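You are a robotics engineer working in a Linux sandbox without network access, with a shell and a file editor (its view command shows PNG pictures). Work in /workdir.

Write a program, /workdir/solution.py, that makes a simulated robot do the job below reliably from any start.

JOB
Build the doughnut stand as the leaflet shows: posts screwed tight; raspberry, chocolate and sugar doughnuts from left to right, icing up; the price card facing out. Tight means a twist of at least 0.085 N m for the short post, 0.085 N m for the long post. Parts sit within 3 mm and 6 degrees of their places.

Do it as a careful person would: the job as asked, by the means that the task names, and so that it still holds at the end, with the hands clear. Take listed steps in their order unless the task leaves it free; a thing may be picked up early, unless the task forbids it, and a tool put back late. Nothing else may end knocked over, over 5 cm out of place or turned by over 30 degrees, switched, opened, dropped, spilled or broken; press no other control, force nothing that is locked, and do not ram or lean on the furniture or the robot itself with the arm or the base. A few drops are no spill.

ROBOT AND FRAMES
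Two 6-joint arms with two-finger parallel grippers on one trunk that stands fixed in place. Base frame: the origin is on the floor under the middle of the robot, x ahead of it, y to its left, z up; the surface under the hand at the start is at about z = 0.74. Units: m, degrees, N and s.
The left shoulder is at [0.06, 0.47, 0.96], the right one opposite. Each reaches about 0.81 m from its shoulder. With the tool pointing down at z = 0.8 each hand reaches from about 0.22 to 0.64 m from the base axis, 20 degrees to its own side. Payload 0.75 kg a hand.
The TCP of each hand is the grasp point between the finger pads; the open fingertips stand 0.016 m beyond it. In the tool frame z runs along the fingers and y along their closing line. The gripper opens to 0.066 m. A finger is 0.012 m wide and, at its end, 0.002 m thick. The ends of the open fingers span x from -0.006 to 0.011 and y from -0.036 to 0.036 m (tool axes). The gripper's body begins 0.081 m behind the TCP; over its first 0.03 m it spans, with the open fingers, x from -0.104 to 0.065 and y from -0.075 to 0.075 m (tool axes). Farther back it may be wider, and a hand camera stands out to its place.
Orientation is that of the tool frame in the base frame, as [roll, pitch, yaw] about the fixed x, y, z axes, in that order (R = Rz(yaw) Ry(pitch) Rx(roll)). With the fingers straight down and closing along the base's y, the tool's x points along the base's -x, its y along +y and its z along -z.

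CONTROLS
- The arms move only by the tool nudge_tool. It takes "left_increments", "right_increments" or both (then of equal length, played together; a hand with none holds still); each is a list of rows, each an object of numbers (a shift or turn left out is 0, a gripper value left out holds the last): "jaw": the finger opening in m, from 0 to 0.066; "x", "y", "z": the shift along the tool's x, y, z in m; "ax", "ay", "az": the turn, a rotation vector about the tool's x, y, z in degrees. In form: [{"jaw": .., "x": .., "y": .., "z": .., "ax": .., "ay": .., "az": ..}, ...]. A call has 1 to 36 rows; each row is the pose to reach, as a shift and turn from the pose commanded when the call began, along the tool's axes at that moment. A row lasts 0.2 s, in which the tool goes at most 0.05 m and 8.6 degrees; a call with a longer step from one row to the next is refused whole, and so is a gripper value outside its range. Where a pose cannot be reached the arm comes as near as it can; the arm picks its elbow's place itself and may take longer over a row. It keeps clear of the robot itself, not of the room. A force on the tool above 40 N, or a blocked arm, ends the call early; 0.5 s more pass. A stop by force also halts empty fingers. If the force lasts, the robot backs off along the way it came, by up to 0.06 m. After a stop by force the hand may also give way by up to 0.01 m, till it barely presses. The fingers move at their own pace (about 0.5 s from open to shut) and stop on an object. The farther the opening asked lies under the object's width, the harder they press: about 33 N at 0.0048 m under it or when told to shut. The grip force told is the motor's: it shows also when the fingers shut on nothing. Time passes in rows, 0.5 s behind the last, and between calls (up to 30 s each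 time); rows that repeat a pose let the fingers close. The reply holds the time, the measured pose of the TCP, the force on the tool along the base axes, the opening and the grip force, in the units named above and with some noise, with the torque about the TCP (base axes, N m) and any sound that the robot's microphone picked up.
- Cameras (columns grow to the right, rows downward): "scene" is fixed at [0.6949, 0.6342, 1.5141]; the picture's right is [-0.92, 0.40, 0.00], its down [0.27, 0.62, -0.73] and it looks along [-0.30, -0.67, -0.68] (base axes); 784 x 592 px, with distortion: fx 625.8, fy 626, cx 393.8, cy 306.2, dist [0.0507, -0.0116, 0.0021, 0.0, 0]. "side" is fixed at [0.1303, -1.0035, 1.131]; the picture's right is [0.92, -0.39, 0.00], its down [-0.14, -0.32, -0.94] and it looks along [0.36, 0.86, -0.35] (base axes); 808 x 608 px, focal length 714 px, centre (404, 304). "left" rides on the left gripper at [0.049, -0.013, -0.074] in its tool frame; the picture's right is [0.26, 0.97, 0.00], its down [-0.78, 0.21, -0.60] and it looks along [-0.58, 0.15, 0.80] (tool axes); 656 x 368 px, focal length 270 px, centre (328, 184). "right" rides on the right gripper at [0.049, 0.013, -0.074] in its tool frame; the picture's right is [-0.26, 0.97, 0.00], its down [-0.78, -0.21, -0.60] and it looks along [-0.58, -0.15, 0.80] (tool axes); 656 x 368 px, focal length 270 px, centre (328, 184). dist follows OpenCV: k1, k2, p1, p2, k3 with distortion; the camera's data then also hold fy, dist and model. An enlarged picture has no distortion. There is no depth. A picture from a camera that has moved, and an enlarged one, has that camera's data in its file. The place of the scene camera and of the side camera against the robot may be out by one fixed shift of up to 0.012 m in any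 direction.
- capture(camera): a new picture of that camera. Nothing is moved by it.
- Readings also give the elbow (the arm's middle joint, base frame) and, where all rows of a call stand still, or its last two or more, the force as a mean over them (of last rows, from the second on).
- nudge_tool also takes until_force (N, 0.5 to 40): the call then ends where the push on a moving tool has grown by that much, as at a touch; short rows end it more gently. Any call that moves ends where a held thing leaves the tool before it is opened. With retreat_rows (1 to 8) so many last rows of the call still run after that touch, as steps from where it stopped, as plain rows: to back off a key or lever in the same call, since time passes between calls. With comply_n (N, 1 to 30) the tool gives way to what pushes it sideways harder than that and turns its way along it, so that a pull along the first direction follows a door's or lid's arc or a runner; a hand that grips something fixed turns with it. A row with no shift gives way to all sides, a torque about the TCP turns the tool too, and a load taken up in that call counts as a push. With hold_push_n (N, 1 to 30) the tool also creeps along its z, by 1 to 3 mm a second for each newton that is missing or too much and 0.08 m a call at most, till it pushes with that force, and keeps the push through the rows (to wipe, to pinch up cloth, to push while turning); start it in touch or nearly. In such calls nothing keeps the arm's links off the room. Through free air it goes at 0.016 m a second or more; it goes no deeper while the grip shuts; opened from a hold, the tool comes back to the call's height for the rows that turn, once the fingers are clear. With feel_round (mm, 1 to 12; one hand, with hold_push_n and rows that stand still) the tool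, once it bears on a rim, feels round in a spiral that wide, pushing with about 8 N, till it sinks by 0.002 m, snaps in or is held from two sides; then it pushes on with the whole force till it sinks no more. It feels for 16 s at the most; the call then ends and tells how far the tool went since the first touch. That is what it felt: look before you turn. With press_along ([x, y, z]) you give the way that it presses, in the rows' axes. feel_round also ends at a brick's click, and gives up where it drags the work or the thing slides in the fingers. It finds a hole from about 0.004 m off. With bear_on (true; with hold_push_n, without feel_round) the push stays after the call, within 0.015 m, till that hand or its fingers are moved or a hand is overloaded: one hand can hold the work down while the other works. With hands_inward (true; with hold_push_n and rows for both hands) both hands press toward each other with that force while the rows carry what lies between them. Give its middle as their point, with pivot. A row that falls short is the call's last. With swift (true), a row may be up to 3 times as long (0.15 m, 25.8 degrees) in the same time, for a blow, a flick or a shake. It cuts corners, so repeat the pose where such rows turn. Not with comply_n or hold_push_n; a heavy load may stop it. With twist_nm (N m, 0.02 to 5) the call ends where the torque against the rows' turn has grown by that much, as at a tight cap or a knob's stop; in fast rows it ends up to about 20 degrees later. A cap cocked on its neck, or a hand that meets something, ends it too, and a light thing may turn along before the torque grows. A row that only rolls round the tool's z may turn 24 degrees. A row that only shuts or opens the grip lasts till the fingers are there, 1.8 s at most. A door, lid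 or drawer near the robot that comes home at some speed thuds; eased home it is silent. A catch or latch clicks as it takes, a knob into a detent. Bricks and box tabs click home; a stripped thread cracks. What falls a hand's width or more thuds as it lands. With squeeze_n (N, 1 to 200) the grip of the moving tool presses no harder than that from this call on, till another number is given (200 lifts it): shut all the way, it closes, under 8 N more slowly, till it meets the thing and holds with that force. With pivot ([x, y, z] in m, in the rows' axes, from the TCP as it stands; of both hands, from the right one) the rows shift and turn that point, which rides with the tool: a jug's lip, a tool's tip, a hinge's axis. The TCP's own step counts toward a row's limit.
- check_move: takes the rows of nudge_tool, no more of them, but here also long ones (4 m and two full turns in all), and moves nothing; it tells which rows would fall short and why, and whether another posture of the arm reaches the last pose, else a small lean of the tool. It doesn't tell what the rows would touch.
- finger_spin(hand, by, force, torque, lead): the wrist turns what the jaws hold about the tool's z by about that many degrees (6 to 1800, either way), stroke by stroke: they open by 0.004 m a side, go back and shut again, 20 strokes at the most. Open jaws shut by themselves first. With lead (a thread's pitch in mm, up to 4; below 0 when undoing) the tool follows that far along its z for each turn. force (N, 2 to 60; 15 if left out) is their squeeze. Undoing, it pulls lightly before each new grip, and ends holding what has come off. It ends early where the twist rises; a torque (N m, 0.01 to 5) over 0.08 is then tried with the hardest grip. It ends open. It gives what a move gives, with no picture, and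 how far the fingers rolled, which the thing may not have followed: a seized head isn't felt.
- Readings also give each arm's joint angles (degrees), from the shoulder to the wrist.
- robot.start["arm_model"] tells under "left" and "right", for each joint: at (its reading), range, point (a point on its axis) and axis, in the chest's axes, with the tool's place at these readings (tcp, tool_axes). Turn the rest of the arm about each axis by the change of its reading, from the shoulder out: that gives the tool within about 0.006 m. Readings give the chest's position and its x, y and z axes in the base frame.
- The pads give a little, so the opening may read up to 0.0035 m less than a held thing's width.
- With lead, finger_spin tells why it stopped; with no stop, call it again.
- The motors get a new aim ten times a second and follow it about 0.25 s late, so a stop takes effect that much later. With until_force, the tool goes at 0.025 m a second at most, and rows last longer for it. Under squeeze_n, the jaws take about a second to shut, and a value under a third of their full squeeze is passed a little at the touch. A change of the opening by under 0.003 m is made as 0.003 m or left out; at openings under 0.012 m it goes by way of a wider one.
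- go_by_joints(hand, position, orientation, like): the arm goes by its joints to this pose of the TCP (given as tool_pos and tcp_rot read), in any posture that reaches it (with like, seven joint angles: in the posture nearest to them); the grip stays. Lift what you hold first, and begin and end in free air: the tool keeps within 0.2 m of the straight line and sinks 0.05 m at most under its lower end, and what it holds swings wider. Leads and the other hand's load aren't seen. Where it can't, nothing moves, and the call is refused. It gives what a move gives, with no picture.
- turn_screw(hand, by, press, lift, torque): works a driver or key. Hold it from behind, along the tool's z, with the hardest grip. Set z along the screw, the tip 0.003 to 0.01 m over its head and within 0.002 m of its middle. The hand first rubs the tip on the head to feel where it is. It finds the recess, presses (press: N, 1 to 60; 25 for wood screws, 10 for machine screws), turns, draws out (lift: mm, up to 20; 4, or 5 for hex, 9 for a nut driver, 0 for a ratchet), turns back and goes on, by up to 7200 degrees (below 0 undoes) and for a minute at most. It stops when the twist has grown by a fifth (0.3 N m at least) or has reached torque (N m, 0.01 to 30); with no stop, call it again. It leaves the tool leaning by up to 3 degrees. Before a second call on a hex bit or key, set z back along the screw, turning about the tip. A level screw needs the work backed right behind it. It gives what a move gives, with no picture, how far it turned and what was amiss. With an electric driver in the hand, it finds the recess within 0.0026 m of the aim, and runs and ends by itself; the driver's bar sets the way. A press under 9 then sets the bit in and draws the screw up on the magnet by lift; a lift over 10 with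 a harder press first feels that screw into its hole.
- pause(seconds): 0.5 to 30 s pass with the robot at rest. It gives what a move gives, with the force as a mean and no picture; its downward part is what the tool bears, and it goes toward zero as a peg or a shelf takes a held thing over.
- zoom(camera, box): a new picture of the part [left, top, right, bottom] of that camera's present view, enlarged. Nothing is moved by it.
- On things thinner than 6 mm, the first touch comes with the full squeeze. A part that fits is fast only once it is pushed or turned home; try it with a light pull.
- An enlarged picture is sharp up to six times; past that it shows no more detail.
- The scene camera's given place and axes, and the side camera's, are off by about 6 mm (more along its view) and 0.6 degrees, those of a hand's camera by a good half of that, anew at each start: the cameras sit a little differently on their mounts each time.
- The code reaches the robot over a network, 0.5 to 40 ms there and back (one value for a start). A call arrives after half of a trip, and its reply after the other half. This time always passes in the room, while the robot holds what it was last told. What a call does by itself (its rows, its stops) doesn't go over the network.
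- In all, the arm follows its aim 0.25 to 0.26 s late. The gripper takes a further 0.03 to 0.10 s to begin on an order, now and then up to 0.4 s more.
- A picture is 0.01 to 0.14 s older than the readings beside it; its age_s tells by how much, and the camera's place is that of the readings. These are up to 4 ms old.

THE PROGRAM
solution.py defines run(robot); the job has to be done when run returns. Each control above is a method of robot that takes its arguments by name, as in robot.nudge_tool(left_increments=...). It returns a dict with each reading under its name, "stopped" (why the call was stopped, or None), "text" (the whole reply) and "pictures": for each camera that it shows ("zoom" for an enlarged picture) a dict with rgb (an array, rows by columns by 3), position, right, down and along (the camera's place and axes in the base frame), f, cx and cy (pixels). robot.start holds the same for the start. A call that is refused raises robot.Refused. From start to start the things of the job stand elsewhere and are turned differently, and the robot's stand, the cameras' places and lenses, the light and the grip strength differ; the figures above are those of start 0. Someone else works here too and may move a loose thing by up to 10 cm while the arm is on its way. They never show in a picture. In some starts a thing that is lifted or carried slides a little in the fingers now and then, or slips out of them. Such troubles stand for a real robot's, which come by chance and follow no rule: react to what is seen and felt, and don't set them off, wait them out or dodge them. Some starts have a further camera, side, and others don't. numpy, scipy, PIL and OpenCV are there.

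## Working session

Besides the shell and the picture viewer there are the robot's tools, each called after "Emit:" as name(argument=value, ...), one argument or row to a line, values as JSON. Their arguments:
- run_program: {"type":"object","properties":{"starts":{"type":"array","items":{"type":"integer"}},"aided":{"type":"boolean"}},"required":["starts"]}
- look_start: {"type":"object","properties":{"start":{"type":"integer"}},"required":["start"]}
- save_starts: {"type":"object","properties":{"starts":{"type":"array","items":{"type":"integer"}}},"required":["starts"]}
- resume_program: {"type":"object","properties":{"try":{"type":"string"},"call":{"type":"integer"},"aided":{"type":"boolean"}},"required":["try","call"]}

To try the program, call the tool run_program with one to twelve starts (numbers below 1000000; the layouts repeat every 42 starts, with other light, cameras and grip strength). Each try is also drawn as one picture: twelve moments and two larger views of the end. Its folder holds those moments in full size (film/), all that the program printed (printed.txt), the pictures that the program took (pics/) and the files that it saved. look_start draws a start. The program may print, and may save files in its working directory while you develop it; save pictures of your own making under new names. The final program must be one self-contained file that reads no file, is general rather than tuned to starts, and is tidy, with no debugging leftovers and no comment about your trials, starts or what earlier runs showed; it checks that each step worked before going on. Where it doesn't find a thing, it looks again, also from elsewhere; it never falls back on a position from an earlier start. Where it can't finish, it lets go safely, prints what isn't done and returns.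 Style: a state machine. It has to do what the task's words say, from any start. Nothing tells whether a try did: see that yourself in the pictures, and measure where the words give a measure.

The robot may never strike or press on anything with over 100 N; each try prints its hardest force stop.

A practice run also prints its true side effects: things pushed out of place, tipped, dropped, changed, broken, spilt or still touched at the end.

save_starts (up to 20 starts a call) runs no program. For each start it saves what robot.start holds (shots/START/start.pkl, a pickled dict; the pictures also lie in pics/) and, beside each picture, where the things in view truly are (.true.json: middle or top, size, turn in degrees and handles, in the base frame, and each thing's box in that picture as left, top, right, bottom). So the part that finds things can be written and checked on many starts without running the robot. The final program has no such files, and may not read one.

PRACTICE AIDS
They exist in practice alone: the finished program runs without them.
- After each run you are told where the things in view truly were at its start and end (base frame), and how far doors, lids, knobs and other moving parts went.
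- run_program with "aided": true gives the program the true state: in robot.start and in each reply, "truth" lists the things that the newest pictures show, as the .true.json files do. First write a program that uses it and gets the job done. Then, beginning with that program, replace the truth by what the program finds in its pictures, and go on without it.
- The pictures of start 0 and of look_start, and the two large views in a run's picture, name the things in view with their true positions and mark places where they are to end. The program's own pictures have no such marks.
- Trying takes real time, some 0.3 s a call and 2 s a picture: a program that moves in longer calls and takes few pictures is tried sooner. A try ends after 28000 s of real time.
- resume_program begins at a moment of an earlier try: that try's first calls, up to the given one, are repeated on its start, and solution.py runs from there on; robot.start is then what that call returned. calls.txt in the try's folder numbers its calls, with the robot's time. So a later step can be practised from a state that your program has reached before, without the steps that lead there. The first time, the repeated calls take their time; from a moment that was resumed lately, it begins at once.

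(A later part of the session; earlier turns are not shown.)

```bash
cd /workdir && cat src/40_view* src/45_atlas* src/58_things*
```

```text
# ---------------------------------------------------------------- pictures
TABLE_TINT = np.array([-0.16, -0.08])   # log(red / green) and log(blue / green) of the table in white light


def picture_pose(picture):
    u, _, v = np.linalg.svd(np.array([picture["right"], picture["down"], picture["along"]], float).T)
    return pose(picture["position"], u @ v)


def ramp(values, zero, one):
    return np.clip((values - zero) / (one - zero), 0.0, 1.0)


class View:
    """A picture without distortion, with its camera's pose and a colour class for each pixel."""

    def __init__(self, picture, arm=None):
        self.rgb = np.asarray(picture["rgb"])
        self.focal = picture["f"]
        self.centre = np.array([picture["cx"], picture["cy"]]) - 0.5
        self.read_pose = picture_pose(picture)
        self.arm = arm
        if arm:
            self.q, self.opening = arm.q.copy(), arm.opening
        self.smooth = cv2.GaussianBlur(self.rgb.astype(np.float32), (0, 0), 0.8)
        self.open = self.beside_fingers() if arm else np.ones(self.rgb.shape[:2], np.float32)
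        self.classify()

    def pose_with(self, errors):
        return self.arm.tool_at(self.q, errors) @ self.arm.mount(errors)

    @property
    def pose(self):
        return self.pose_with(self.arm.errors) if self.arm else self.read_pose

    def project(self, points, camera=None):
        local = apply(inverse(self.pose if camera is None else camera), points)
        return local[..., :2] / np.maximum(local[..., 2:], 1e-3) * self.focal + self.centre

    def on_plane(self, pixels, height):
        """Where the rays through these pixels meet a level plane."""
        camera = self.pose
        flat = (np.asarray(pixels, float) - self.centre) / self.focal
        rays = np.concatenate([flat, np.ones(flat.shape[:-1] + (1,))], -1) @ camera[:3, :3].T
        return camera[:3, 3] + rays * (height - camera[2, 3]) / np.minimum(rays[..., 2:], -1e-3)

    def sample(self, image, pixels):
        pixels = np.clip(pixels, -1e4, 1e4).astype(np.float32)
        return cv2.remap(image, pixels[..., 0], pixels[..., 1], cv2.INTER_LINEAR)

    def sight_of(self, points):
        """The pixels of a grid of points, and a weight for each: near, steep and unhidden counts most."""
        camera = self.pose
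        pixels, rays = self.project(points, camera), points - camera[:3, 3]
        distance = np.linalg.norm(rays, axis=-1)
        weight = self.sample(self.open, pixels) * ramp(-rays[..., 2] / distance, 0.35, 0.9) / (distance + 0.1) ** 2
        return pixels.astype(np.float32), weight.astype(np.float32)

    def beside_fingers(self):
        mask = np.ones(self.rgb.shape[:2], np.uint8)
        for side in (-1, 1):
            for near, far in zip(FINGER, FINGER[1:]):
                corners = finger_section(near, side, self.opening) + finger_section(far, side, self.opening)
                pixels = self.project(corners, self.arm.mount())
                cv2.fillConvexPoly(mask, cv2.convexHull(np.clip(pixels, -2e4, 2e4).astype(np.int32)), 0)
        margin = int(self.focal * (0.015 if self.arm.errors.any() else 0.06))
        return cv2.erode(mask, np.ones((2 * margin + 1,) * 2, np.uint8)).astype(np.float32)

    def classify(self):
        """Rates every pixel, after taking out the colour cast that the table shows."""
        logs = np.log(self.smooth + 4.0)
        tint = np.stack([logs[..., 0] - logs[..., 1], logs[..., 2] - logs[..., 1]], -1)
        greenish = ((tint.sum(-1) < -0.13) & (np.abs(tint[..., 0] - tint[..., 1] + 0.05) < 0.33) & (tint[..., 0] < 0.04)
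                    & (self.smooth[..., 1] > 60) & (self.open > 0))
        known = self.arm.table_tint if self.arm else None
        if greenish.mean() > (0.25 if known is not None else 0.02):
            known = np.r_[np.median(tint[greenish], axis=0), np.median(self.smooth[..., 1][greenish])]
        elif known is None:
            known = np.r_[TABLE_TINT, 130.0]
        if self.arm:
            self.arm.table_tint = known
        self.red, self.blue = np.moveaxis((tint - known[:2] + TABLE_TINT).astype(np.float32), -1, 0)
        self.light = self.smooth[..., 1] / np.float32(known[2])
        green, warmth = -(self.red + self.blue) / 2, self.red - self.blue
        self.table = (ramp(green, 0.045, 0.075) * ramp(warmth, 0.14, 0.08) * ramp(warmth, -0.38, -0.30)
                      * ramp(self.light, 0.25, 0.35))
        self.tray = ramp(warmth, -0.33, -0.43) * ramp(self.light, 0.15, 0.25)
        self.ground = np.maximum(self.table, self.tray)
        self.white = ramp(np.abs(green), 0.07, 0.045) * ramp(np.abs(warmth), 0.2, 0.13) * ramp(self.light, 0.6, 0.8)
        self.warm = ramp(warmth, 0.10, 0.18) * ramp(self.red, -0.04, 0.01)
        self.brass = ramp(self.blue, -0.65, -0.85) * ramp(self.red + 0.4 * self.blue, 0.05, -0.05)
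        self.dark = ramp(self.light, 0.72, 0.55) * (1 - self.ground) * ramp(warmth, 0.25, 0.15)
        self.crimson = ramp(self.red, 0.5, 0.8) * ramp(self.blue, -0.15, 0.0) * ramp(self.red + np.log(self.light + 0.01), -0.4, -0.1)


def outline(view, camera, shape, count):
    """Points on the outline of a convex shape, their pixels and the outward normals there."""
    pixels = view.project(shape, camera)
    hull = cv2.convexHull(pixels.astype(np.float32), returnPoints=False)[:, 0]
    after = np.roll(hull, -1)
    edges = pixels[after] - pixels[hull]
    lengths = np.linalg.norm(edges, axis=1) + 1e-9
    ends = np.cumsum(lengths)
    stations = (np.arange(count) + 0.5) / count * ends[-1]
    index = np.searchsorted(ends, stations)
    part = (1 - (ends[index] - stations) / lengths[index])[:, None]
    points = shape[hull[index]] * (1 - part) + shape[after[index]] * part
    normals = edges[index][:, ::-1] * (1, -1) / lengths[index, None]
    placed = view.project(points, camera)
    outward = np.sign(np.sum(normals * (placed - pixels[hull].mean(0)), axis=1))
    return points, placed, normals * outward[:, None]


def find_edges(view, pixels, normals, reach, inside, outside):
    """Seeks along each normal the step from inside to outside; gives its pixel and whether it is there."""
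    band = int(np.clip(view.focal / 45, 6, 14))
    steps = np.arange(-reach - band - 2, reach + band + 2.1, 0.5)
    lines = pixels[:, None] + steps[None, :, None] * normals[:, None]
    within = ndimage.uniform_filter1d(view.sample(inside, lines), band, axis=1)
    without = ndimage.uniform_filter1d(view.sample(outside, lines), band, axis=1)
    shift = band // 2 + 2
    score = np.roll(within, shift, axis=1) * np.roll(without, -shift, axis=1)
    slope = np.linalg.norm(np.gradient(view.sample(view.smooth, lines), axis=1), axis=2)
    slope *= view.sample(view.open, lines) > 0.99
    rating = ramp(score, 0.3, 0.7) * slope * (np.abs(steps) <= reach) * (1 - 0.3 * np.abs(steps) / reach)
    best = np.clip(rating.argmax(1), 1, len(steps) - 2)
    each = np.arange(len(pixels))
    before, peak, after = (slope[each, best + k] for k in (-1, 0, 1))
    fine = np.clip(0.5 * (before - after) / np.minimum(before - 2 * peak + after, -1e-3), -1, 1)
    return pixels + (steps[best] + 0.5 * fine)[:, None] * normals, rating[each, best] > 1.0


def fit_shape(views, shape, guess, spread, rate, reaches, frame=None, count=120, keep=None):
    """Fits a convex shape's pose to its outlines in the views.

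    spread: how far the pose may leave the guess, along and about its own axes (m, degrees).
    rate: gives a view's ratings of the inside and the outside. reaches: search widths (m), wide to narrow.
    frame: gives a view's camera pose in the frame of the fit; the base frame if left out.
    Returns the pose and the share of the outline in view that agrees with it.
    """
    spread, state, support = np.asarray(spread, float), np.zeros(6), 0.0
    cameras = [view.pose if frame is None else frame(view) for view in views]
    ratings = [rate(view) for view in views]
    for reach in reaches:
        placed, found, in_view = guess @ from_twist(state * spread), [], 0
        for view, camera, (inside, outside) in zip(views, cameras, ratings):
            points, pixels, normals = outline(view, inverse(placed) @ camera, shape, count)
            pixel_size = np.linalg.norm(apply(placed, points.mean(0)) - camera[:3, 3]) / view.focal
            hits, good = find_edges(view, pixels, normals, np.clip(reach / pixel_size, 2, 150), inside, outside)
            wanted = view.sample(view.open, pixels[None])[0] > 0.99
            if keep is not None:
                wanted &= keep(points)
            good &= wanted
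            in_view += wanted.sum()
            found.append((view, camera, points[good], hits[good], normals[good] * pixel_size))
        if sum(len(entry[2]) for entry in found) < 10:
            return guess, 0.0
        noise = max(reach / 6, 0.0003)

        def misses(x):
            moved = guess @ from_twist(x * spread)
            return np.concatenate([np.sum((view.project(apply(moved, points), camera) - hits) * scale, axis=1)
                                   for view, camera, points, hits, scale in found])

        def residuals(x):
            scaled = misses(x) / noise
            return np.r_[np.sign(scaled) * np.sqrt(np.log1p(scaled ** 2)), x]

        state = least_squares(residuals, state, method="lm", diff_step=None, max_nfev=120).x
        support = np.sum(np.abs(misses(state)) < max(reach / 2, 0.0008)) / max(in_view, count / 3)
    return guess @ from_twist(state * spread), support


# ---------------------------------------------------------------- the table seen from above
CELL = 0.004
MAP_X, MAP_Y = np.arange(0.12, 0.96, CELL), np.arange(-0.80, 0.80, CELL)
MAP = np.stack(np.meshgrid(MAP_X, MAP_Y, indexing="ij"), -1)


class Atlas:
    """Views laid over one another on a map of the table."""

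    def __init__(self, views):
        self.views, self.layouts = views, {}

    def layout(self, height):
        """For each view the pixels of the map's cells at this height, and how well it sees them."""
        if height not in self.layouts:
            points = np.concatenate([MAP, np.full(MAP.shape[:2] + (1,), height)], -1)
            self.layouts[height] = [view.sight_of(points) for view in self.views]
        return self.layouts[height]

    def coverage(self, height):
        return sum(weight for _, weight in self.layout(height))

    def layer(self, rating, height):
        """The mean of one of the views' ratings, for things at this height."""
        total = sum(view.sample(getattr(view, rating), pixels) * weight
                    for view, (pixels, weight) in zip(self.views, self.layout(height)))
        return total / (self.coverage(height) + 1e-3)

    def nearest(self, place, count):
        """The views that see this place best."""
        weights = [view.sight_of(np.reshape(place, (1, 1, 3)))[1].sum() for view in self.views]
        return [self.views[k] for k in np.argsort(weights)[::-1][:count]]

    def seen_through(self, point):
        """How many views show the bare table or tray behind this point."""
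        return sum(view.sample(view.ground * view.open, view.project(point[None])[None])[0, 0] for view in self.views)


def kernel_grid(half):
    axis = np.arange(-round(half / CELL), round(half / CELL) + 1) * CELL
    return np.stack(np.meshgrid(axis, axis, indexing="ij"), -1)


def box_kernel(size, yaw, half=0.17, offset=(0.0, 0.0)):
    local = kernel_grid(half) @ rot_z(yaw)[:2, :2] - offset
    return np.all(np.abs(local) <= np.asarray(size)[:2] / 2, axis=-1).astype(np.float32)


def border_kernel(size, yaw, half=0.17):
    return box_kernel(size[:2] + 0.05, yaw, half) - box_kernel(size[:2] + 0.016, yaw, half)


def ring_kernel(inner, outer):
    radius = np.linalg.norm(kernel_grid(outer + CELL), axis=-1)
    return (ramp(radius, inner - CELL / 2, inner + CELL / 2) * ramp(radius, outer + CELL / 2, outer - CELL / 2)).astype(np.float32)


def correlate(layer, kernel):
    return cv2.filter2D(layer.astype(np.float32), -1, kernel / kernel.sum(), borderType=cv2.BORDER_CONSTANT)


def peak_of(score):
    index = np.unravel_index(score.argmax(), score.shape)
    return MAP[index], score[index]


def at_place(layer, places):
    cells = np.rint((np.asarray(places)[..., :2] - MAP[0, 0]) / CELL).astype(int)
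    return layer[np.clip(cells[..., 0], 0, len(MAP_X) - 1), np.clip(cells[..., 1], 0, len(MAP_Y) - 1)]


def spot_slab(atlas):
    """Rough pose of the white slab with its brass slot, and a score of the match."""
    white = np.maximum(atlas.layer("white", MARBLE), atlas.layer("brass", MARBLE))
    ground, brass = atlas.layer("ground", MARBLE), atlas.layer("brass", MARBLE + BRASS[2])
    best = (None, 0.0)
    for yaw in range(0, 180, 5):
        shape = (correlate(white - 2 * ground, box_kernel(SLAB, yaw))
                 + 0.5 * correlate(ground - white, border_kernel(SLAB, yaw)))
        for turn in (yaw, yaw - 180):
            slot = correlate(brass, box_kernel(BRASS[:2] + 0.016, turn, 0.09, SLOT[:2]))
            place, score = peak_of(shape * ramp(slot, 0.02, 0.15) + 0.3 * slot)
            if score > best[1]:
                best = (pose(np.r_[place, MARBLE], rot_z(turn)), score)
    return best


def spot_block(atlas, size, inside, allowed):
    """Pose on the table of a block of this size whose top has the given rating, and a score of the match."""
    ground, best = atlas.layer("ground", TABLE + size[2]), (None, 0.0)
    for yaw in range(-180, 0, 4):
        half = size[0] / 2 + 0.04
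        score = correlate(inside, box_kernel(size, yaw, half)) * correlate(ground, border_kernel(size, yaw, half))
        place, score = peak_of(score * allowed)
        if score > best[1]:
            best = (pose(np.r_[place, TABLE], rot_z(yaw)), score)
    return best


def spot_leaflet(atlas):
    """The middle of the leaflet's foot, with x pointing behind it."""
    paper, table = 1 - atlas.layer("ground", TABLE), atlas.layer("table", TABLE)
    size, best = np.array([0.09, LEAFLET[0] - 0.01]), (None, -1.0)
    for yaw in range(-21, 22, 3):
        behind = correlate(paper, box_kernel(size, yaw, 0.26, (size[0] / 2, 0.0)))
        ahead = correlate(table, box_kernel((0.016, size[1]), yaw, 0.26, (-0.008, 0.0)))
        beside = sum(correlate(table, box_kernel((0.02, 0.02), yaw, 0.26, (0.01, side * (size[1] / 2 + 0.012))))
                     for side in (-1, 1))
        place, score = peak_of(behind ** 2 * (ahead + 0.2 * beside) * (np.abs(MAP[..., 1]) < 0.4) * (MAP[..., 0] < 0.84))
        if score > best[1]:
            best = (pose(np.r_[place, TABLE], rot_z(yaw)), score)
    return best[0]


def largest_patch(layer):
    """The places of the largest connected part of a layer."""
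    labels, count = ndimage.label(layer > 0.5)
    return MAP[labels == 1 + np.argmax(np.bincount(labels.ravel())[1:])] if count else MAP[:0, 0]


def spot_tray(atlas):
    places = largest_patch(atlas.layer("tray", TRAY))
    if len(places) < 200:
        raise Setback("the tray is not in sight")
    centre, size, yaw = cv2.minAreaRect(places.astype(np.float32))
    return prism(centre, (TABLE + TRAY) / 2, np.array(size) / 2 + CELL / 2, yaw=yaw)


def table_margins(atlas):
    """For each cell of the map, how far it lies inside the table's edges."""
    places = largest_patch(ndimage.grey_closing(atlas.layer("ground", TABLE), 3))
    cells = np.rint((places - MAP[0, 0]) / CELL).astype(np.int32)[:, ::-1]
    top = cv2.fillConvexPoly(np.zeros(MAP.shape[:2], np.uint8), cv2.convexHull(cells), 1)
    return CELL * (ndimage.distance_transform_edt(top) - ndimage.distance_transform_edt(1 - top))


def spot_round_things(atlas, allowed, floor=TRAY - 0.002, backdrop="ground"):
    """Discs and doughnuts on a floor of the given rating, as (kind, place, score)."""
    middle, low = floor + 0.015, floor + 0.006
    body, beside = ring_kernel(0.013, 0.025), ring_kernel(0.033, 0.041)
    bare = atlas.layer(backdrop, middle)
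    light, crimson, warm = (correlate(atlas.layer(rating, middle + 0.004), body)
                            for rating in ("light", "crimson", "warm"))
    rings = correlate(1 - bare, body) ** 2 * (0.3 + 0.7 * correlate(bare, beside)) * ramp(warm + crimson, 0.3, 0.5)
    discs = (correlate(atlas.layer("dark", low), ring_kernel(0.005, 0.025))
             * (0.3 + 0.7 * correlate(atlas.layer(backdrop, low), beside)))
    score, found = np.maximum(rings, discs) * allowed * (atlas.coverage(middle) > 0.5), []
    while score.max() > 0.5:
        place, peak = peak_of(score)
        kind = "disc" if at_place(discs - rings, place) > 0 else flavour_of(at_place(light, place), at_place(crimson, place))
        found.append((kind, place, peak))
        score[flat_distance(MAP, place) < 0.045] = 0.0
    return found


def flavour_of(light, crimson):
    return "raspberry" if crimson > 0.08 else "sugar" if light > 0.95 else "chocolate"


# ---------------------------------------------------------------- the loose parts
def post_shape(length):
    """The wooden part of a post, above its brass ferrule."""
    dome = [(POST_RADIUS * np.cos(a), length + POST_RADIUS * (np.sin(a) - 1)) for a in np.radians([0, 20, 40, 60, 80])]
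    return lathe([(POST_RADIUS, FERRULE)] + dome, 32)


def rate_disc(view):
    return 1 - np.maximum(view.ground, ramp(view.light, 0.8, 1.1)), 1 - view.dark


def rate_ring(view):
    backdrop = np.maximum(view.ground, view.white)
    return 1 - view.ground, np.maximum(backdrop, view.dark)


def rate_post(view):
    return view.warm * (1 - view.brass) * ramp(view.light, 0.25, 0.4), np.ones_like(view.warm)


def rate_card(view):
    body = ramp(view.light, 0.95, 0.75) * (1 - view.ground) * ramp(view.red - view.blue, 0.25, 0.15)
    width = int(view.focal / 40) | 1
    return cv2.morphologyEx(body, cv2.MORPH_CLOSE, np.ones((width, width), np.uint8)), 1 - body


def rate_rack(view):
    return view.warm, view.ground


# A disc's wall mirrors the ground, so that only its top face has an outline to go by.
DISC_SHAPE = lathe([(DISC_RADIUS, DISC_HEIGHT - 0.0008), (DISC_RADIUS - 0.0008, DISC_HEIGHT)])
RING_SHAPE = lathe([(RING_RADIUS + 0.0095 * (np.cos(a) - 1), RING_HEIGHT / 2 * (1 + np.sin(a)))
                    for a in np.radians(np.arange(-90, 91, 15))])
CARD_SHAPE = block(np.r_[-CARD[:2] / 2, 0.0], np.r_[CARD[:2] / 2, CARD[2]])
RACK_SHAPE = block(np.r_[-RACK[:2] / 2, 0.002], np.r_[RACK[:2] / 2, RACK[2]])
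# For each kind of part: its shape, its rating, its radius and height, its width in the grip, the squeeze it takes.
KINDS = {"disc": (DISC_SHAPE, rate_disc, DISC_RADIUS, DISC_HEIGHT, (0.053, 0.061), 200),
         "card": (CARD_SHAPE, rate_card, CARD[1] / 2, CARD[2], (0.001, 0.005), 200)}
KINDS.update({name: (RING_SHAPE, rate_ring, RING_RADIUS, RING_HEIGHT, (0.044, 0.060), 3.0) for name in FLAVOURS})
KINDS.update({name: (post_shape(length), rate_post, POST_RADIUS, length, (0.011, 0.016), 200)
              for name, length in POST_LENGTHS.items()})
PAD = 0.008 * UP    # where the pads hold a post or the card, in the tool frame


class Thing:
    """A part, with its origin in the middle of its foot."""

    def __init__(self, kind, frame):
        self.kind, self.pose, self.moves = kind, frame, 0
        self.shape, self.rate, self.radius, self.height, self.grip_range, self.squeeze = KINDS[kind]

    @property
    def place(self):
        return self.pose[:3, 3]

    @property
    def is_round(self):
        return self.kind == "disc" or self.kind in FLAVOURS

    @property
    def open_jaw(self):
        return WIDE_OPEN if self.is_round else 0.036

    @property
    def release_jaw(self):
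        return WIDE_OPEN if self.is_round else 2 * self.radius + 0.012

    def obstacle(self):
        half = (CARD[0] / 2 if self.kind == "card" else 0.0, 0.0)
        height = POST_LENGTHS["long post"] if self.kind in POSTS else self.height
        return prism(self.place, self.place[2] + height, half, self.radius, heading(self.pose[:3, 0]))

    def grip_pose(self, rotation):
        """The tool pose with this rotation at which the pads lie on the part."""
        if self.is_round:
            depth, gap = (0.004, 0.002) if self.kind == "disc" else (0.007, 0.003)
            tilt = np.radians(lean(rotation[:, 2]))
            pad, height = FINGERTIP - depth * UP, gap + depth * np.cos(tilt) + 0.0055 * np.sin(tilt)
        else:
            pad, height = PAD, self.height - (0.008 if self.kind == "card" else 0.012)
        return pose(apply(self.pose, height * UP) - rotation @ pad, rotation)

    def in_grip(self, tool):
        """The part's pose in the tool frame once the pads have centred it and set it square."""
        held = inverse(tool) @ self.pose
        axis, across = held[:3, 2] * (1, 0, 1) / np.hypot(held[0, 2], held[2, 2]), np.array([0.0, np.sign(held[1, 1]), 0.0])
        height = (PAD - held[:3, 3]) @ axis
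        return pose(apply(held, height * UP) * (1, 0, 1) - height * axis, np.column_stack([np.cross(across, axis), across, axis]))

    def hull_points(self):
        """A few points all over the part, in its own frame."""
        if self.kind == "card":
            return block(CARD_SHAPE.min(0), CARD_SHAPE.max(0), 0.02)
        return lathe([(self.radius, z) for z in np.linspace(0, self.height, int(self.height / 0.02) + 2)], 10)

    def fit(self, views, guess, spread, reaches, **options):
        return fit_shape(views, self.shape, guess, spread, self.rate, reaches, **options)

    def fit_held(self, view, held):
        """The part's pose in the tool frame and its support; between the pads it can only slide and swing."""
        shape, swings = apply(held, self.shape) - PAD, (0,)
        if self.kind in FLAVOURS:
            middle = shape.mean(0)
            shape = middle + (shape - middle) * (1.025, (view.opening + 0.0025) / (2 * RING_RADIUS), 1.0)
            spread = (0.0015, 0.0002, 0.0005, 0.1, 0.3, 0.01)
        elif self.kind == "disc":
            spread = (0.003, 0.001, 0.002, 1.5, 3.0, 0.01)
        elif self.kind == "card":
            spread, swings = (0.002, 0.00005, 0.0005, 0.02, 3.0, 0.02), (0, 6, -6, 12, -12, 20, -20)
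        else:
            spread, swings = (0.002, 0.0005, 0.001, 1.0, 4.0, 1.0), (0, 6, -6, 12, -12, 18, -18, 26, -26, 34, -34)
        best, best_support = held, 0.0
        for swing in swings:
            found, support = fit_shape([view], shape, pose(PAD, rot_y(swing)), spread, self.rate, (0.006, 0.002, 0.001),
                                       frame=lambda _: view.arm.mount())
            if support > best_support + 0.03:
                best, best_support = found @ pose(-PAD) @ held, support
            if best_support > 0.9:
                break
        return best, best_support
```

```bash
cd /workdir && cat src/60_bench* src/65_plan*
```

```text
# ---------------------------------------------------------------- what is known of the table
SURVEY_SPOTS = ((0.33, 0.55), (0.50, 0.58), (0.66, 0.52), (0.68, 0.28), (0.50, 0.32), (0.33, 0.28),
                (0.33, 0.02), (0.50, 0.04), (0.66, 0.02))
BLANKET = prism((0.5, 0.0), 0.875, (2.0, 2.0))              # covers all that stands on the table, but the leaflet
FAR_SIDE = prism((1.11, 0.0), 1.05, (0.5, 1.0), slope=0.3)  # covers the leaflet, wherever it stands


def box_on_table(frame, size):
    return prism(frame[:3, 3], TABLE + size[2], size[:2] / 2, yaw=heading(frame[:3, 0]))


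def footprint_gap(places, obstacle):
    """The level distance from places to an obstacle's foot."""
    points = np.concatenate([places[..., :2], np.full(places.shape[:-1] + (1,), TABLE - 1.0)], -1)
    return clearance(points[..., None, :], [np.r_[obstacle[:8], 0.0]])


class Bench:
    """The table with all that is on it, and how far the stand is built."""

    def __init__(self, arms):
        self.stand, self.things = Stand(arms), []
        self.rack = self.holder = self.leaflet = self.tray = self.margins = None
        self.racked = None                          # the kind of post in each of the rack's holes
        self.card_in_holder = True
        self.built = [[], [], []]                   # the kinds of the parts on each stud, from the bottom up
        self.turns = [0.0, 0.0, 0.0]                # how far each post has been turned
        self.twists = [0.0, 0.0, 0.0]               # the twist that each post was felt to withstand
        self.card_in_slot = False

    def stack_top(self, stud):
        """The height at which the next doughnut comes to lie on this stud."""
        return MARBLE + DISC_HEIGHT + RING_HEIGHT * sum(kind in FLAVOURS for kind in self.built[stud])

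    def fixtures(self):
        behind = apply(self.leaflet, (0.1, 0.0, 0.0))
        leaflet = prism(behind, TABLE + LEAFLET[1], (0.1, LEAFLET[0] / 2), yaw=heading(self.leaflet[:3, 0]),
                        slope=LEAFLET_LEAN)
        return [leaflet, box_on_table(self.rack, RACK), box_on_table(self.holder, HOLDER + 0.008 * UP), self.tray]

    def stand_obstacles(self):
        yaw = heading(self.stand.pose[:3, 0])
        parts = [prism(self.stand.pose[:3, 3], MARBLE, SLAB[:2] / 2, yaw=yaw),
                 prism(self.stand.place(SLOT), MARBLE + (SLOT_FLOOR + CARD[2] if self.card_in_slot else BRASS[2]),
                       BRASS[:2] / 2, yaw=yaw)]
        for stud, kinds in enumerate(self.built):
            place = self.stand.place(STUDS[stud])
            height = DISC_HEIGHT + POST_LENGTHS[POSTS[stud]] + 0.002 if len(kinds) > 1 else STUD_HEIGHT
            parts.append(prism(place, MARBLE + height, radius=POST_RADIUS if len(kinds) > 1 else 0.003))
            if kinds:
                parts.append(prism(place, self.stack_top(stud), radius=RING_RADIUS))
        return parts

    def obstacles(self, but=None, under=None):
        """All that stands on the table, but one thing and what lies under the given place."""
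        if self.holder is None:
            return [BLANKET, FAR_SIDE]
        parts = self.fixtures() + self.stand_obstacles() + [thing.obstacle() for thing in self.things if thing is not but]
        return [part for part in parts if under is None or part[2] > under[2] + 0.002 or footprint_gap(under, part) > -0.002]

    def floor_at(self, place):
        """The height of what a round part rests on here; half way at the tray's edge."""
        if footprint_gap(np.asarray(place), self.stand_obstacles()[0]) < 0:
            return MARBLE
        return TABLE + (TRAY - TABLE) * ramp(footprint_gap(np.asarray(place), self.tray), 0.024, -0.004)

    def loose(self, kind):
        return [thing for thing in self.things if thing.kind == kind]

    def rings_wanted(self, stud):
        return RING_COUNTS[stud] - self.built[stud].count(FLAVOURS[stud])

    def take(self, thing):
        """Notes that a part has left its place."""
        self.things.remove(thing)
        if thing.kind == "card":
            self.card_in_holder = False
        elif thing.kind in POSTS:
            self.racked[int(np.argmin([flat_distance(apply(self.rack, (x, 0.0, 0.0)), thing.place) for x in RACK_HOLES]))] = None

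    def read(self, atlas):
        """Finds the fixtures and the loose parts anew."""
        if self.tray is None:
            self.leaflet, self.margins = spot_leaflet(atlas), table_margins(atlas)
        self.tray = spot_tray(atlas)
        slab = self.stand_obstacles()[0]
        allowed = (self.margins > 0) & (footprint_gap(MAP, slab) > 0.01) & (apply(inverse(self.leaflet), np.dstack(
            [MAP, np.zeros(MAP.shape[:2])]))[..., 0] < 0.2)
        self.read_rack(atlas, allowed)
        allowed &= footprint_gap(MAP, box_on_table(self.rack, RACK)) > 0.012
        sightings = spot_round_things(atlas, allowed)
        self.read_holder(atlas, allowed, [place for _, place, score in sightings if score > 0.8])
        holder = box_on_table(self.holder, HOLDER)
        self.things = [Thing(kind, pose(np.r_[place, self.floor_at(place)])) for kind, place, _ in sightings
                       if footprint_gap(place, holder) > 0.012]
        self.things += [Thing(kind, self.rack @ pose((x, 0.0, RACK_FLOOR)))
                        for kind, x in zip(self.racked, RACK_HOLES) if kind]
        if self.card_in_holder:
            self.things.append(Thing("card", self.holder @ pose((0.0, 0.0, HOLDER_FLOOR))))

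    def read_rack(self, atlas, allowed):
        guess, score = spot_block(atlas, RACK, atlas.layer("warm", TABLE + RACK[2]), allowed)
        if score < 0.55:
            raise Setback("the rack of posts is not in sight")
        if self.rack is not None and guess[:3, 0] @ self.rack[:3, 0] < 0:
            guess = guess @ pose(rotation=rot_z(180))
        self.rack = fit_shape(atlas.nearest(guess[:3, 3], 6), RACK_SHAPE, guess, (0.01, 0.01, 0.0002, 0.01, 0.01, 4),
                              rate_rack, (0.012, 0.005, 0.003))[0]
        if self.racked is None:
            above = RACK_FLOOR + np.mean(list(POST_LENGTHS.values()))
            tallest = np.argmin([atlas.seen_through(apply(self.rack, (x, 0.0, above))) for x in RACK_HOLES])
            self.racked = ["long post" if hole == tallest else "short post" for hole in range(3)]

    def read_holder(self, atlas, allowed, taken):
        for place in taken:
            allowed = allowed & (flat_distance(MAP, place) > 0.045)
        height = TABLE + HOLDER[2]
        wood = np.maximum(atlas.layer("warm", height), 0.8 * (1 - atlas.layer("ground", height)))
        self.holder, score = spot_block(atlas, HOLDER, wood, allowed)
        if score < 0.55:
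            raise Setback("the card's holder is not in sight")


# ---------------------------------------------------------------- planning: how to take a part and how to put it
APPROACH, UPRIGHT_REACH = 0.065, 0.567
TILTS = (0, 10, 20, 30, 38, 45, 50)
SLAB_SPOTS = block((-0.12, -0.03, 0.0), (0.12, 0.05, 0.0), 0.03)


def awkwardness(arm, tools, opening, obstacles):
    """What it costs to pass through these tool poses; infinite if it cannot be done."""
    joints = [arm.joints_for(tool) for tool in tools]
    if any(q is None for q in joints):
        return np.inf
    spare = np.minimum(joints - JOINT_LOW - (0, 0, 6, 0, 0, 0), JOINT_HIGH - joints).min()
    if spare < 1.5:
        return np.inf
    points = hand_points(opening)
    room = clearance(np.array([apply(tool, points) for tool in tools]), obstacles).min()
    if room < 0.003:
        return np.inf
    return (4 * ramp(room, 0.016, 0.003) ** 2 + 2 * ramp(spare, 16.0, 2.0)
            + abs(joints[0][3]) / 60 + abs(joints[0][5]) / 150)


def cheapest(options):
    """Of (cost, choice) pairs the one that costs least; (inf, None) if none can be done."""
    return min((option for option in options if option[0] < np.inf), key=lambda option: option[0],
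               default=(np.inf, None))


def plan_pick(arm, bench, thing, tilt, azimuths=range(0, 360, 10)):
    """The cost and the tool rotation of the best grip on a part with this tilt."""
    obstacles = bench.obstacles(but=thing, under=thing.place)

    def option(azimuth):
        grip = thing.grip_pose(tool_rotation(azimuth, tilt))
        tools = [grip @ pose((0.0, 0.0, -back)) for back in (0.0, 0.02, APPROACH)] + [shifted(grip, 0.04 * UP)]
        return awkwardness(arm, tools, thing.open_jaw, obstacles), grip[:3, :3]

    return cheapest(map(option, azimuths))


def unseen_marble(arm, tool, stand):
    """The share of the marble that the hand's camera misses from this tool pose."""
    local = apply(inverse(tool @ arm.mount()), stand.place(SLAB_SPOTS))
    return np.mean(np.any(np.abs(local[:, :2]) * HAND_FOCAL > local[:, 2:] * HAND_PICTURE / 2, axis=1))


def plan_put(arm, bench, thing, held, target, hover, on_stand=True):
    """The cost and the tool pose of the best way to lower a held part on to the target from hover above it.

    A doughnut may be let go a little above its place, where the hand would meet the post's top.
    """
    obstacles = bench.obstacles(but=thing, under=target[:3, 3])

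    def option(spin):
        tool = target @ pose(rotation=rot_z(spin)) @ inverse(held)
        above = shifted(tool, hover * UP)
        unseen = unseen_marble(arm, above, bench.stand) if on_stand else 0.0
        for drop in (0.0, 0.006, 0.012, 0.018) if on_stand and thing.kind in FLAVOURS else (0.0,):
            low = shifted(tool, drop * UP)
            tools = [low, shifted(low, 0.02 * UP), shifted(low, 0.05 * UP), above, low @ pose((0.0, 0.0, -0.04))]
            cost = awkwardness(arm, tools, thing.release_jaw, obstacles)
            yield cost + drop / 0.006 + 3 * unseen, low
            if cost < 2.0:
                return

    spins = (0,) if thing.kind == "card" else range(0, 360, 10)
    return cheapest(choice for spin in spins for choice in option(spin))


def plan_fitting(arm, bench, thing, target, hover):
    """The cost and the tool rotation of a grip with which a part can go straight to its place on the stand."""
    def option(tilt, **azimuths):
        cost, rotation = plan_pick(arm, bench, thing, tilt, **azimuths)
        if rotation is not None:
            held = inverse(thing.grip_pose(rotation)) @ thing.pose
            cost += abs(tilt) / 12 + plan_put(arm, bench, thing, held, target, hover)[0]
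        return cost, rotation

    if thing.kind == "card":
        yaw = heading(thing.pose[:3, 0])
        return cheapest(option(tilt, azimuths=[yaw + turn]) for tilt in (0, -12, 12, 24) for turn in (0, 180))
    limit = 10 if thing.kind == "disc" else 30 if thing.is_round else 45
    return cheapest(option(tilt) for tilt in TILTS if tilt <= limit)


def best_fitting(arm, bench, thing, target, hover):
    """What fitting a round part would cost if it lay handy for this arm."""
    return min(tilt / 12 + plan_put(arm, bench, thing, inverse(thing.grip_pose(tool_rotation(0, tilt))) @ thing.pose,
                                    target, hover)[0] for tilt in TILTS[:3])


def plan_ferry(arms, bench, thing, receiver, keep_off=()):
    """How to move a disc or a doughnut to a free spot that suits the receiving arm: arm, tool rotation and spot."""
    others = [part for part in bench.obstacles(but=thing) if part is not bench.tray] + list(keep_off)
    gap = np.min([footprint_gap(MAP, part) for part in others], axis=0)
    reach = flat_distance(MAP, receiver.shoulder)
    free = (gap > 0.042) & (bench.margins > 0.05) & (np.abs(footprint_gap(MAP, bench.tray)) > 0.04)
    if not keep_off:
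        free &= reach < max(flat_distance(thing.place, receiver.shoulder) - 0.04, 0.55)
    free &= flat_distance(MAP, thing.place) > 0.03
    strain = 25 * np.maximum(reach - 0.56, 0.0) + 4 * ramp(gap, 0.09, 0.042) ** 2 + 2 * flat_distance(MAP, thing.place)

    def option(arm, tilt):
        cost, rotation = plan_pick(arm, bench, thing, tilt)
        strains = np.where(free & (flat_distance(MAP, arm.shoulder) < 0.575 + 0.2 * np.sin(np.radians(tilt))), strain, np.inf)
        for _ in range(4):
            place, least = peak_of(-strains)
            if rotation is None or least == -np.inf:
                break
            spot, held = pose(np.r_[place, bench.floor_at(place)]), inverse(thing.grip_pose(rotation)) @ thing.pose
            put = plan_put(arm, bench, thing, held, spot, 0.04, on_stand=False)[0]
            if put < np.inf:
                return cost + put - least + tilt / 20, (arm, rotation, spot)
            strains[flat_distance(MAP, place) < 0.03] = np.inf
        return np.inf, None

    return cheapest(option(arm, tilt) for arm in arms for tilt in TILTS)


# ---------------------------------------------------------------- planning: how to drag the base into reach
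# Places on the table and the slab's turn are complex numbers here.
DRAG_STEP, DRAG_RADIUS = 0.01, 0.11     # the radius sets how readily the slab turns when it is pulled
DRAG_GRIPS = [(turn, tilt) for tilt in (0, 20, 35) for turn in (90, -90, 60, -60, 120, -120)]
SLAB_RIM = np.array([x + 1j * y for x, y, _ in block(-SLAB / 2, SLAB / 2, 0.03)
                     if np.isclose(abs(x), SLAB[0] / 2) or np.isclose(abs(y), SLAB[1] / 2)])
SLAB_RIM = np.unique(SLAB_RIM)


def planar(points):
    return np.asarray(points)[..., 0] + 1j * np.asarray(points)[..., 1]


def out_of_reach(centre, turn, leaflet):
    """By how much the slab lies too far off, or too near the leaflet, to be worked on.

    One of the hands has to stand upright over each stud, and the left one has to bring the posts and the card.
    """
    places = centre[..., None] + turn[..., None] * planar(np.vstack([STUDS, SLOT]))
    left, right = (np.abs(places - planar(SHOULDERS[hand])) for hand in ("left", "right"))
    ahead = ((planar(leaflet[:3, 3]) - places) / planar(leaflet[:3, 0])).real
    return np.max([np.minimum(left, right) - UPRIGHT_REACH, left - (0.65, 0.65, 0.65, 0.575), 0.08 - ahead], axis=(0, -1))


def dragged(centre, turn, stud, way, steps=20):
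    """The slab's centres and turns, a step apart, while a stud is pulled the given way."""
    centres, turns = [], []
    for _ in range(steps):
        lever = turn * stud
        turn = turn * np.exp(1j * (np.conj(lever) * way).imag * DRAG_STEP / (DRAG_RADIUS ** 2 + np.abs(lever) ** 2))
        centre = centre + lever + way * DRAG_STEP - turn * stud
        centres.append(centre)
        turns.append(turn)
    return np.stack(centres, -1), np.stack(turns, -1)


def drag_grip(arms, bench, stud, shift):
    """The arm and the tool pose with which a stud is best pulled; it closes along the way, or nearly so."""
    obstacles = bench.obstacles(under=bench.stand.place(STUDS[stud] + STUD_HEIGHT * UP))

    def option(arm, turn, tilt):
        rotation = tool_rotation(heading(shift) + turn, tilt)
        tips = bench.stand.place(STUDS[stud]) + (0.003 + 0.0055 * np.sin(np.radians(tilt))) * UP
        grip = pose(tips + 0.005 * UP - rotation @ (FINGERTIP - 0.005 * UP), rotation)
        tools = [shifted(grip, part * shift + rise * UP) for part in (0.0, 0.5, 1.0) for rise in (0.0, 0.05)]
        return awkwardness(arm, tools, 0.03, obstacles) + tilt / 15 + abs(abs(turn) - 90) / 20, (arm, grip)

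    return cheapest(option(arm, *grip) for arm in arms for grip in DRAG_GRIPS)[1]


class DragSearch:
    """Seeks up to four drags that bring the base into reach, keeping a margin to all that has to stay put."""

    def __init__(self, arms, bench, margin, overhang):
        self.arms, self.bench, self.margin = arms, bench, margin
        self.start = planar(bench.stand.pose[:3, 3]), planar(bench.stand.pose[:3, 0])
        self.gaps = np.min([footprint_gap(MAP, part) for part in bench.fixtures()] + [bench.margins + margin + overhang], axis=0)
        self.things = [thing for thing in bench.things if thing.is_round]
        self.places = planar(np.reshape([thing.place for thing in self.things], (-1, 3)))
        self.studs, self.ways = np.broadcast_arrays(planar(STUDS)[:, None], np.exp(1j * np.radians(np.arange(0, 360, 15))))
        x, y, yaw = np.mgrid[-35:36, -35:36, -36:37]
        centres, turns = self.start[0] + 0.01 * (x + 1j * y), self.start[1] * np.exp(1j * np.radians(5 * yaw))
        self.to_go = 0.01 * ndimage.distance_transform_edt(~(self.arrived(centres, turns) & (self.room(centres, turns) >= margin)))

    def arrived(self, centres, turns):
        return out_of_reach(centres, turns, self.bench.leaflet) < -0.008

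    def room(self, centres, turns):
        rim = centres[..., None] + turns[..., None] * SLAB_RIM
        return at_place(self.gaps, np.stack([rim.real, rim.imag], -1)).min(-1)

    def nearness(self, centres, turns):
        local = (self.places - centres[..., None]) / turns[..., None]
        return np.hypot(np.maximum(np.abs(local.real) - SLAB[0] / 2, 0), np.maximum(np.abs(local.imag) - SLAB[1] / 2, 0))

    def cell(self, centre, turn):
        shift = (centre - self.start[0]) / 0.01
        return tuple(np.clip(np.rint([shift.real + 35, shift.imag + 35, np.angle(turn / self.start[1], deg=True) / 5 + 36]),
                             0, np.array(self.to_go.shape) - 1).astype(int))

    def grippable(self, starts, ends):
        """Whether one arm with one grip reaches both ends of a pull."""
        can = np.zeros(ends.shape, bool)
        for arm in self.arms:
            for turn, tilt in DRAG_GRIPS:
                wrist = planar(arm.shoulder) + HAND_LENGTH * np.sin(np.radians(tilt)) * self.ways * np.exp(1j * np.radians(turn))
                can |= (np.abs(starts - wrist) < 0.575)[..., None] & (np.abs(ends - wrist[..., None]) < 0.575)
        return can

    def expand(self, cost, centre, turn, swept, route):
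        """All that one more drag leads to, each with whether it is in reach."""
        centres, turns = dragged(centre, turn, self.studs, self.ways)
        here = np.array([centre]), np.array([turn])
        free = self.room(centres, turns) >= min(self.margin, self.room(*here)[0] - 0.001)
        free = np.logical_and.accumulate(free, axis=-1) & self.grippable(centre + turn * self.studs, centres + turns * self.studs[..., None])
        free[..., 0] = False
        met = self.nearness(centres, turns) < np.minimum(RING_RADIUS + 0.014, self.nearness(*here)[0] - 0.002)
        met = np.logical_or.accumulate(met, axis=-2)
        costs = cost + 1 + 8 * DRAG_STEP * np.arange(centres.shape[-1]) + 1.2 * (met & ~swept).sum(-1)
        arrived = self.arrived(centres, turns)
        for index in map(tuple, np.argwhere(free)):
            run = np.s_[index[0], index[1], :index[2] + 1]
            leg = (index[0], self.ways[index[:2]], centres[run], turns[run], met[index])
            yield arrived[index], (costs[index], centres[index], turns[index], swept | met[index], route + [leg])

    def routes(self):
        """Routes into reach, the cheapest first. A leg is a stud, a way, the slab's poses and the parts it meets."""
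        frontier, plans, visited = [(0.0, *self.start, np.zeros(len(self.things), bool), [])], [], set()
        for _ in range(4):
            reached = [entry for node in frontier for entry in self.expand(*node)]
            plans += [node for arrived, node in reached if arrived]
            bound, frontier = min((node[0] for node in plans), default=np.inf), []
            underway = [(self.cell(*node[1:3]), node) for arrived, node in reached if not arrived and node[0] + 1 < bound]
            for cell, node in sorted(underway, key=lambda entry: entry[1][0] + 45 * self.to_go[entry[0]]):
                if len(frontier) < 60 and tuple(np.array(cell) // 2) not in visited:
                    visited.add(tuple(np.array(cell) // 2))
                    frontier.append(node)
        return [node[-1] for node in sorted(plans, key=lambda node: node[0])]


def plan_drag(arms, bench):
    """The next drag: the arm, its grip, the shift, the loose parts in its way, and the lane of the whole route."""
    for margin, overhang in ((0.016, -0.008), (0.008, 0.01), (0.003, 0.04)):
        search = DragSearch(arms, bench, margin, overhang)
        for route in search.routes()[:200]:
            stud, way, centres, _, met = route[0]
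            shift = DRAG_STEP * len(centres) / np.ceil(len(centres) / 10) * np.array([way.real, way.imag, 0.0])
            grip = drag_grip(arms, bench, stud, shift)
            if grip is not None:
                lane = [prism((centre.real, centre.imag), MARBLE, SLAB[:2] / 2, yaw=np.angle(turn, deg=True))
                        for leg in route for centre, turn in zip(leg[2][::-2], leg[3][::-2])]
                return *grip, shift, [search.things[k] for k in np.flatnonzero(met)], lane
    raise Setback("there is no way to drag the base into reach")
```

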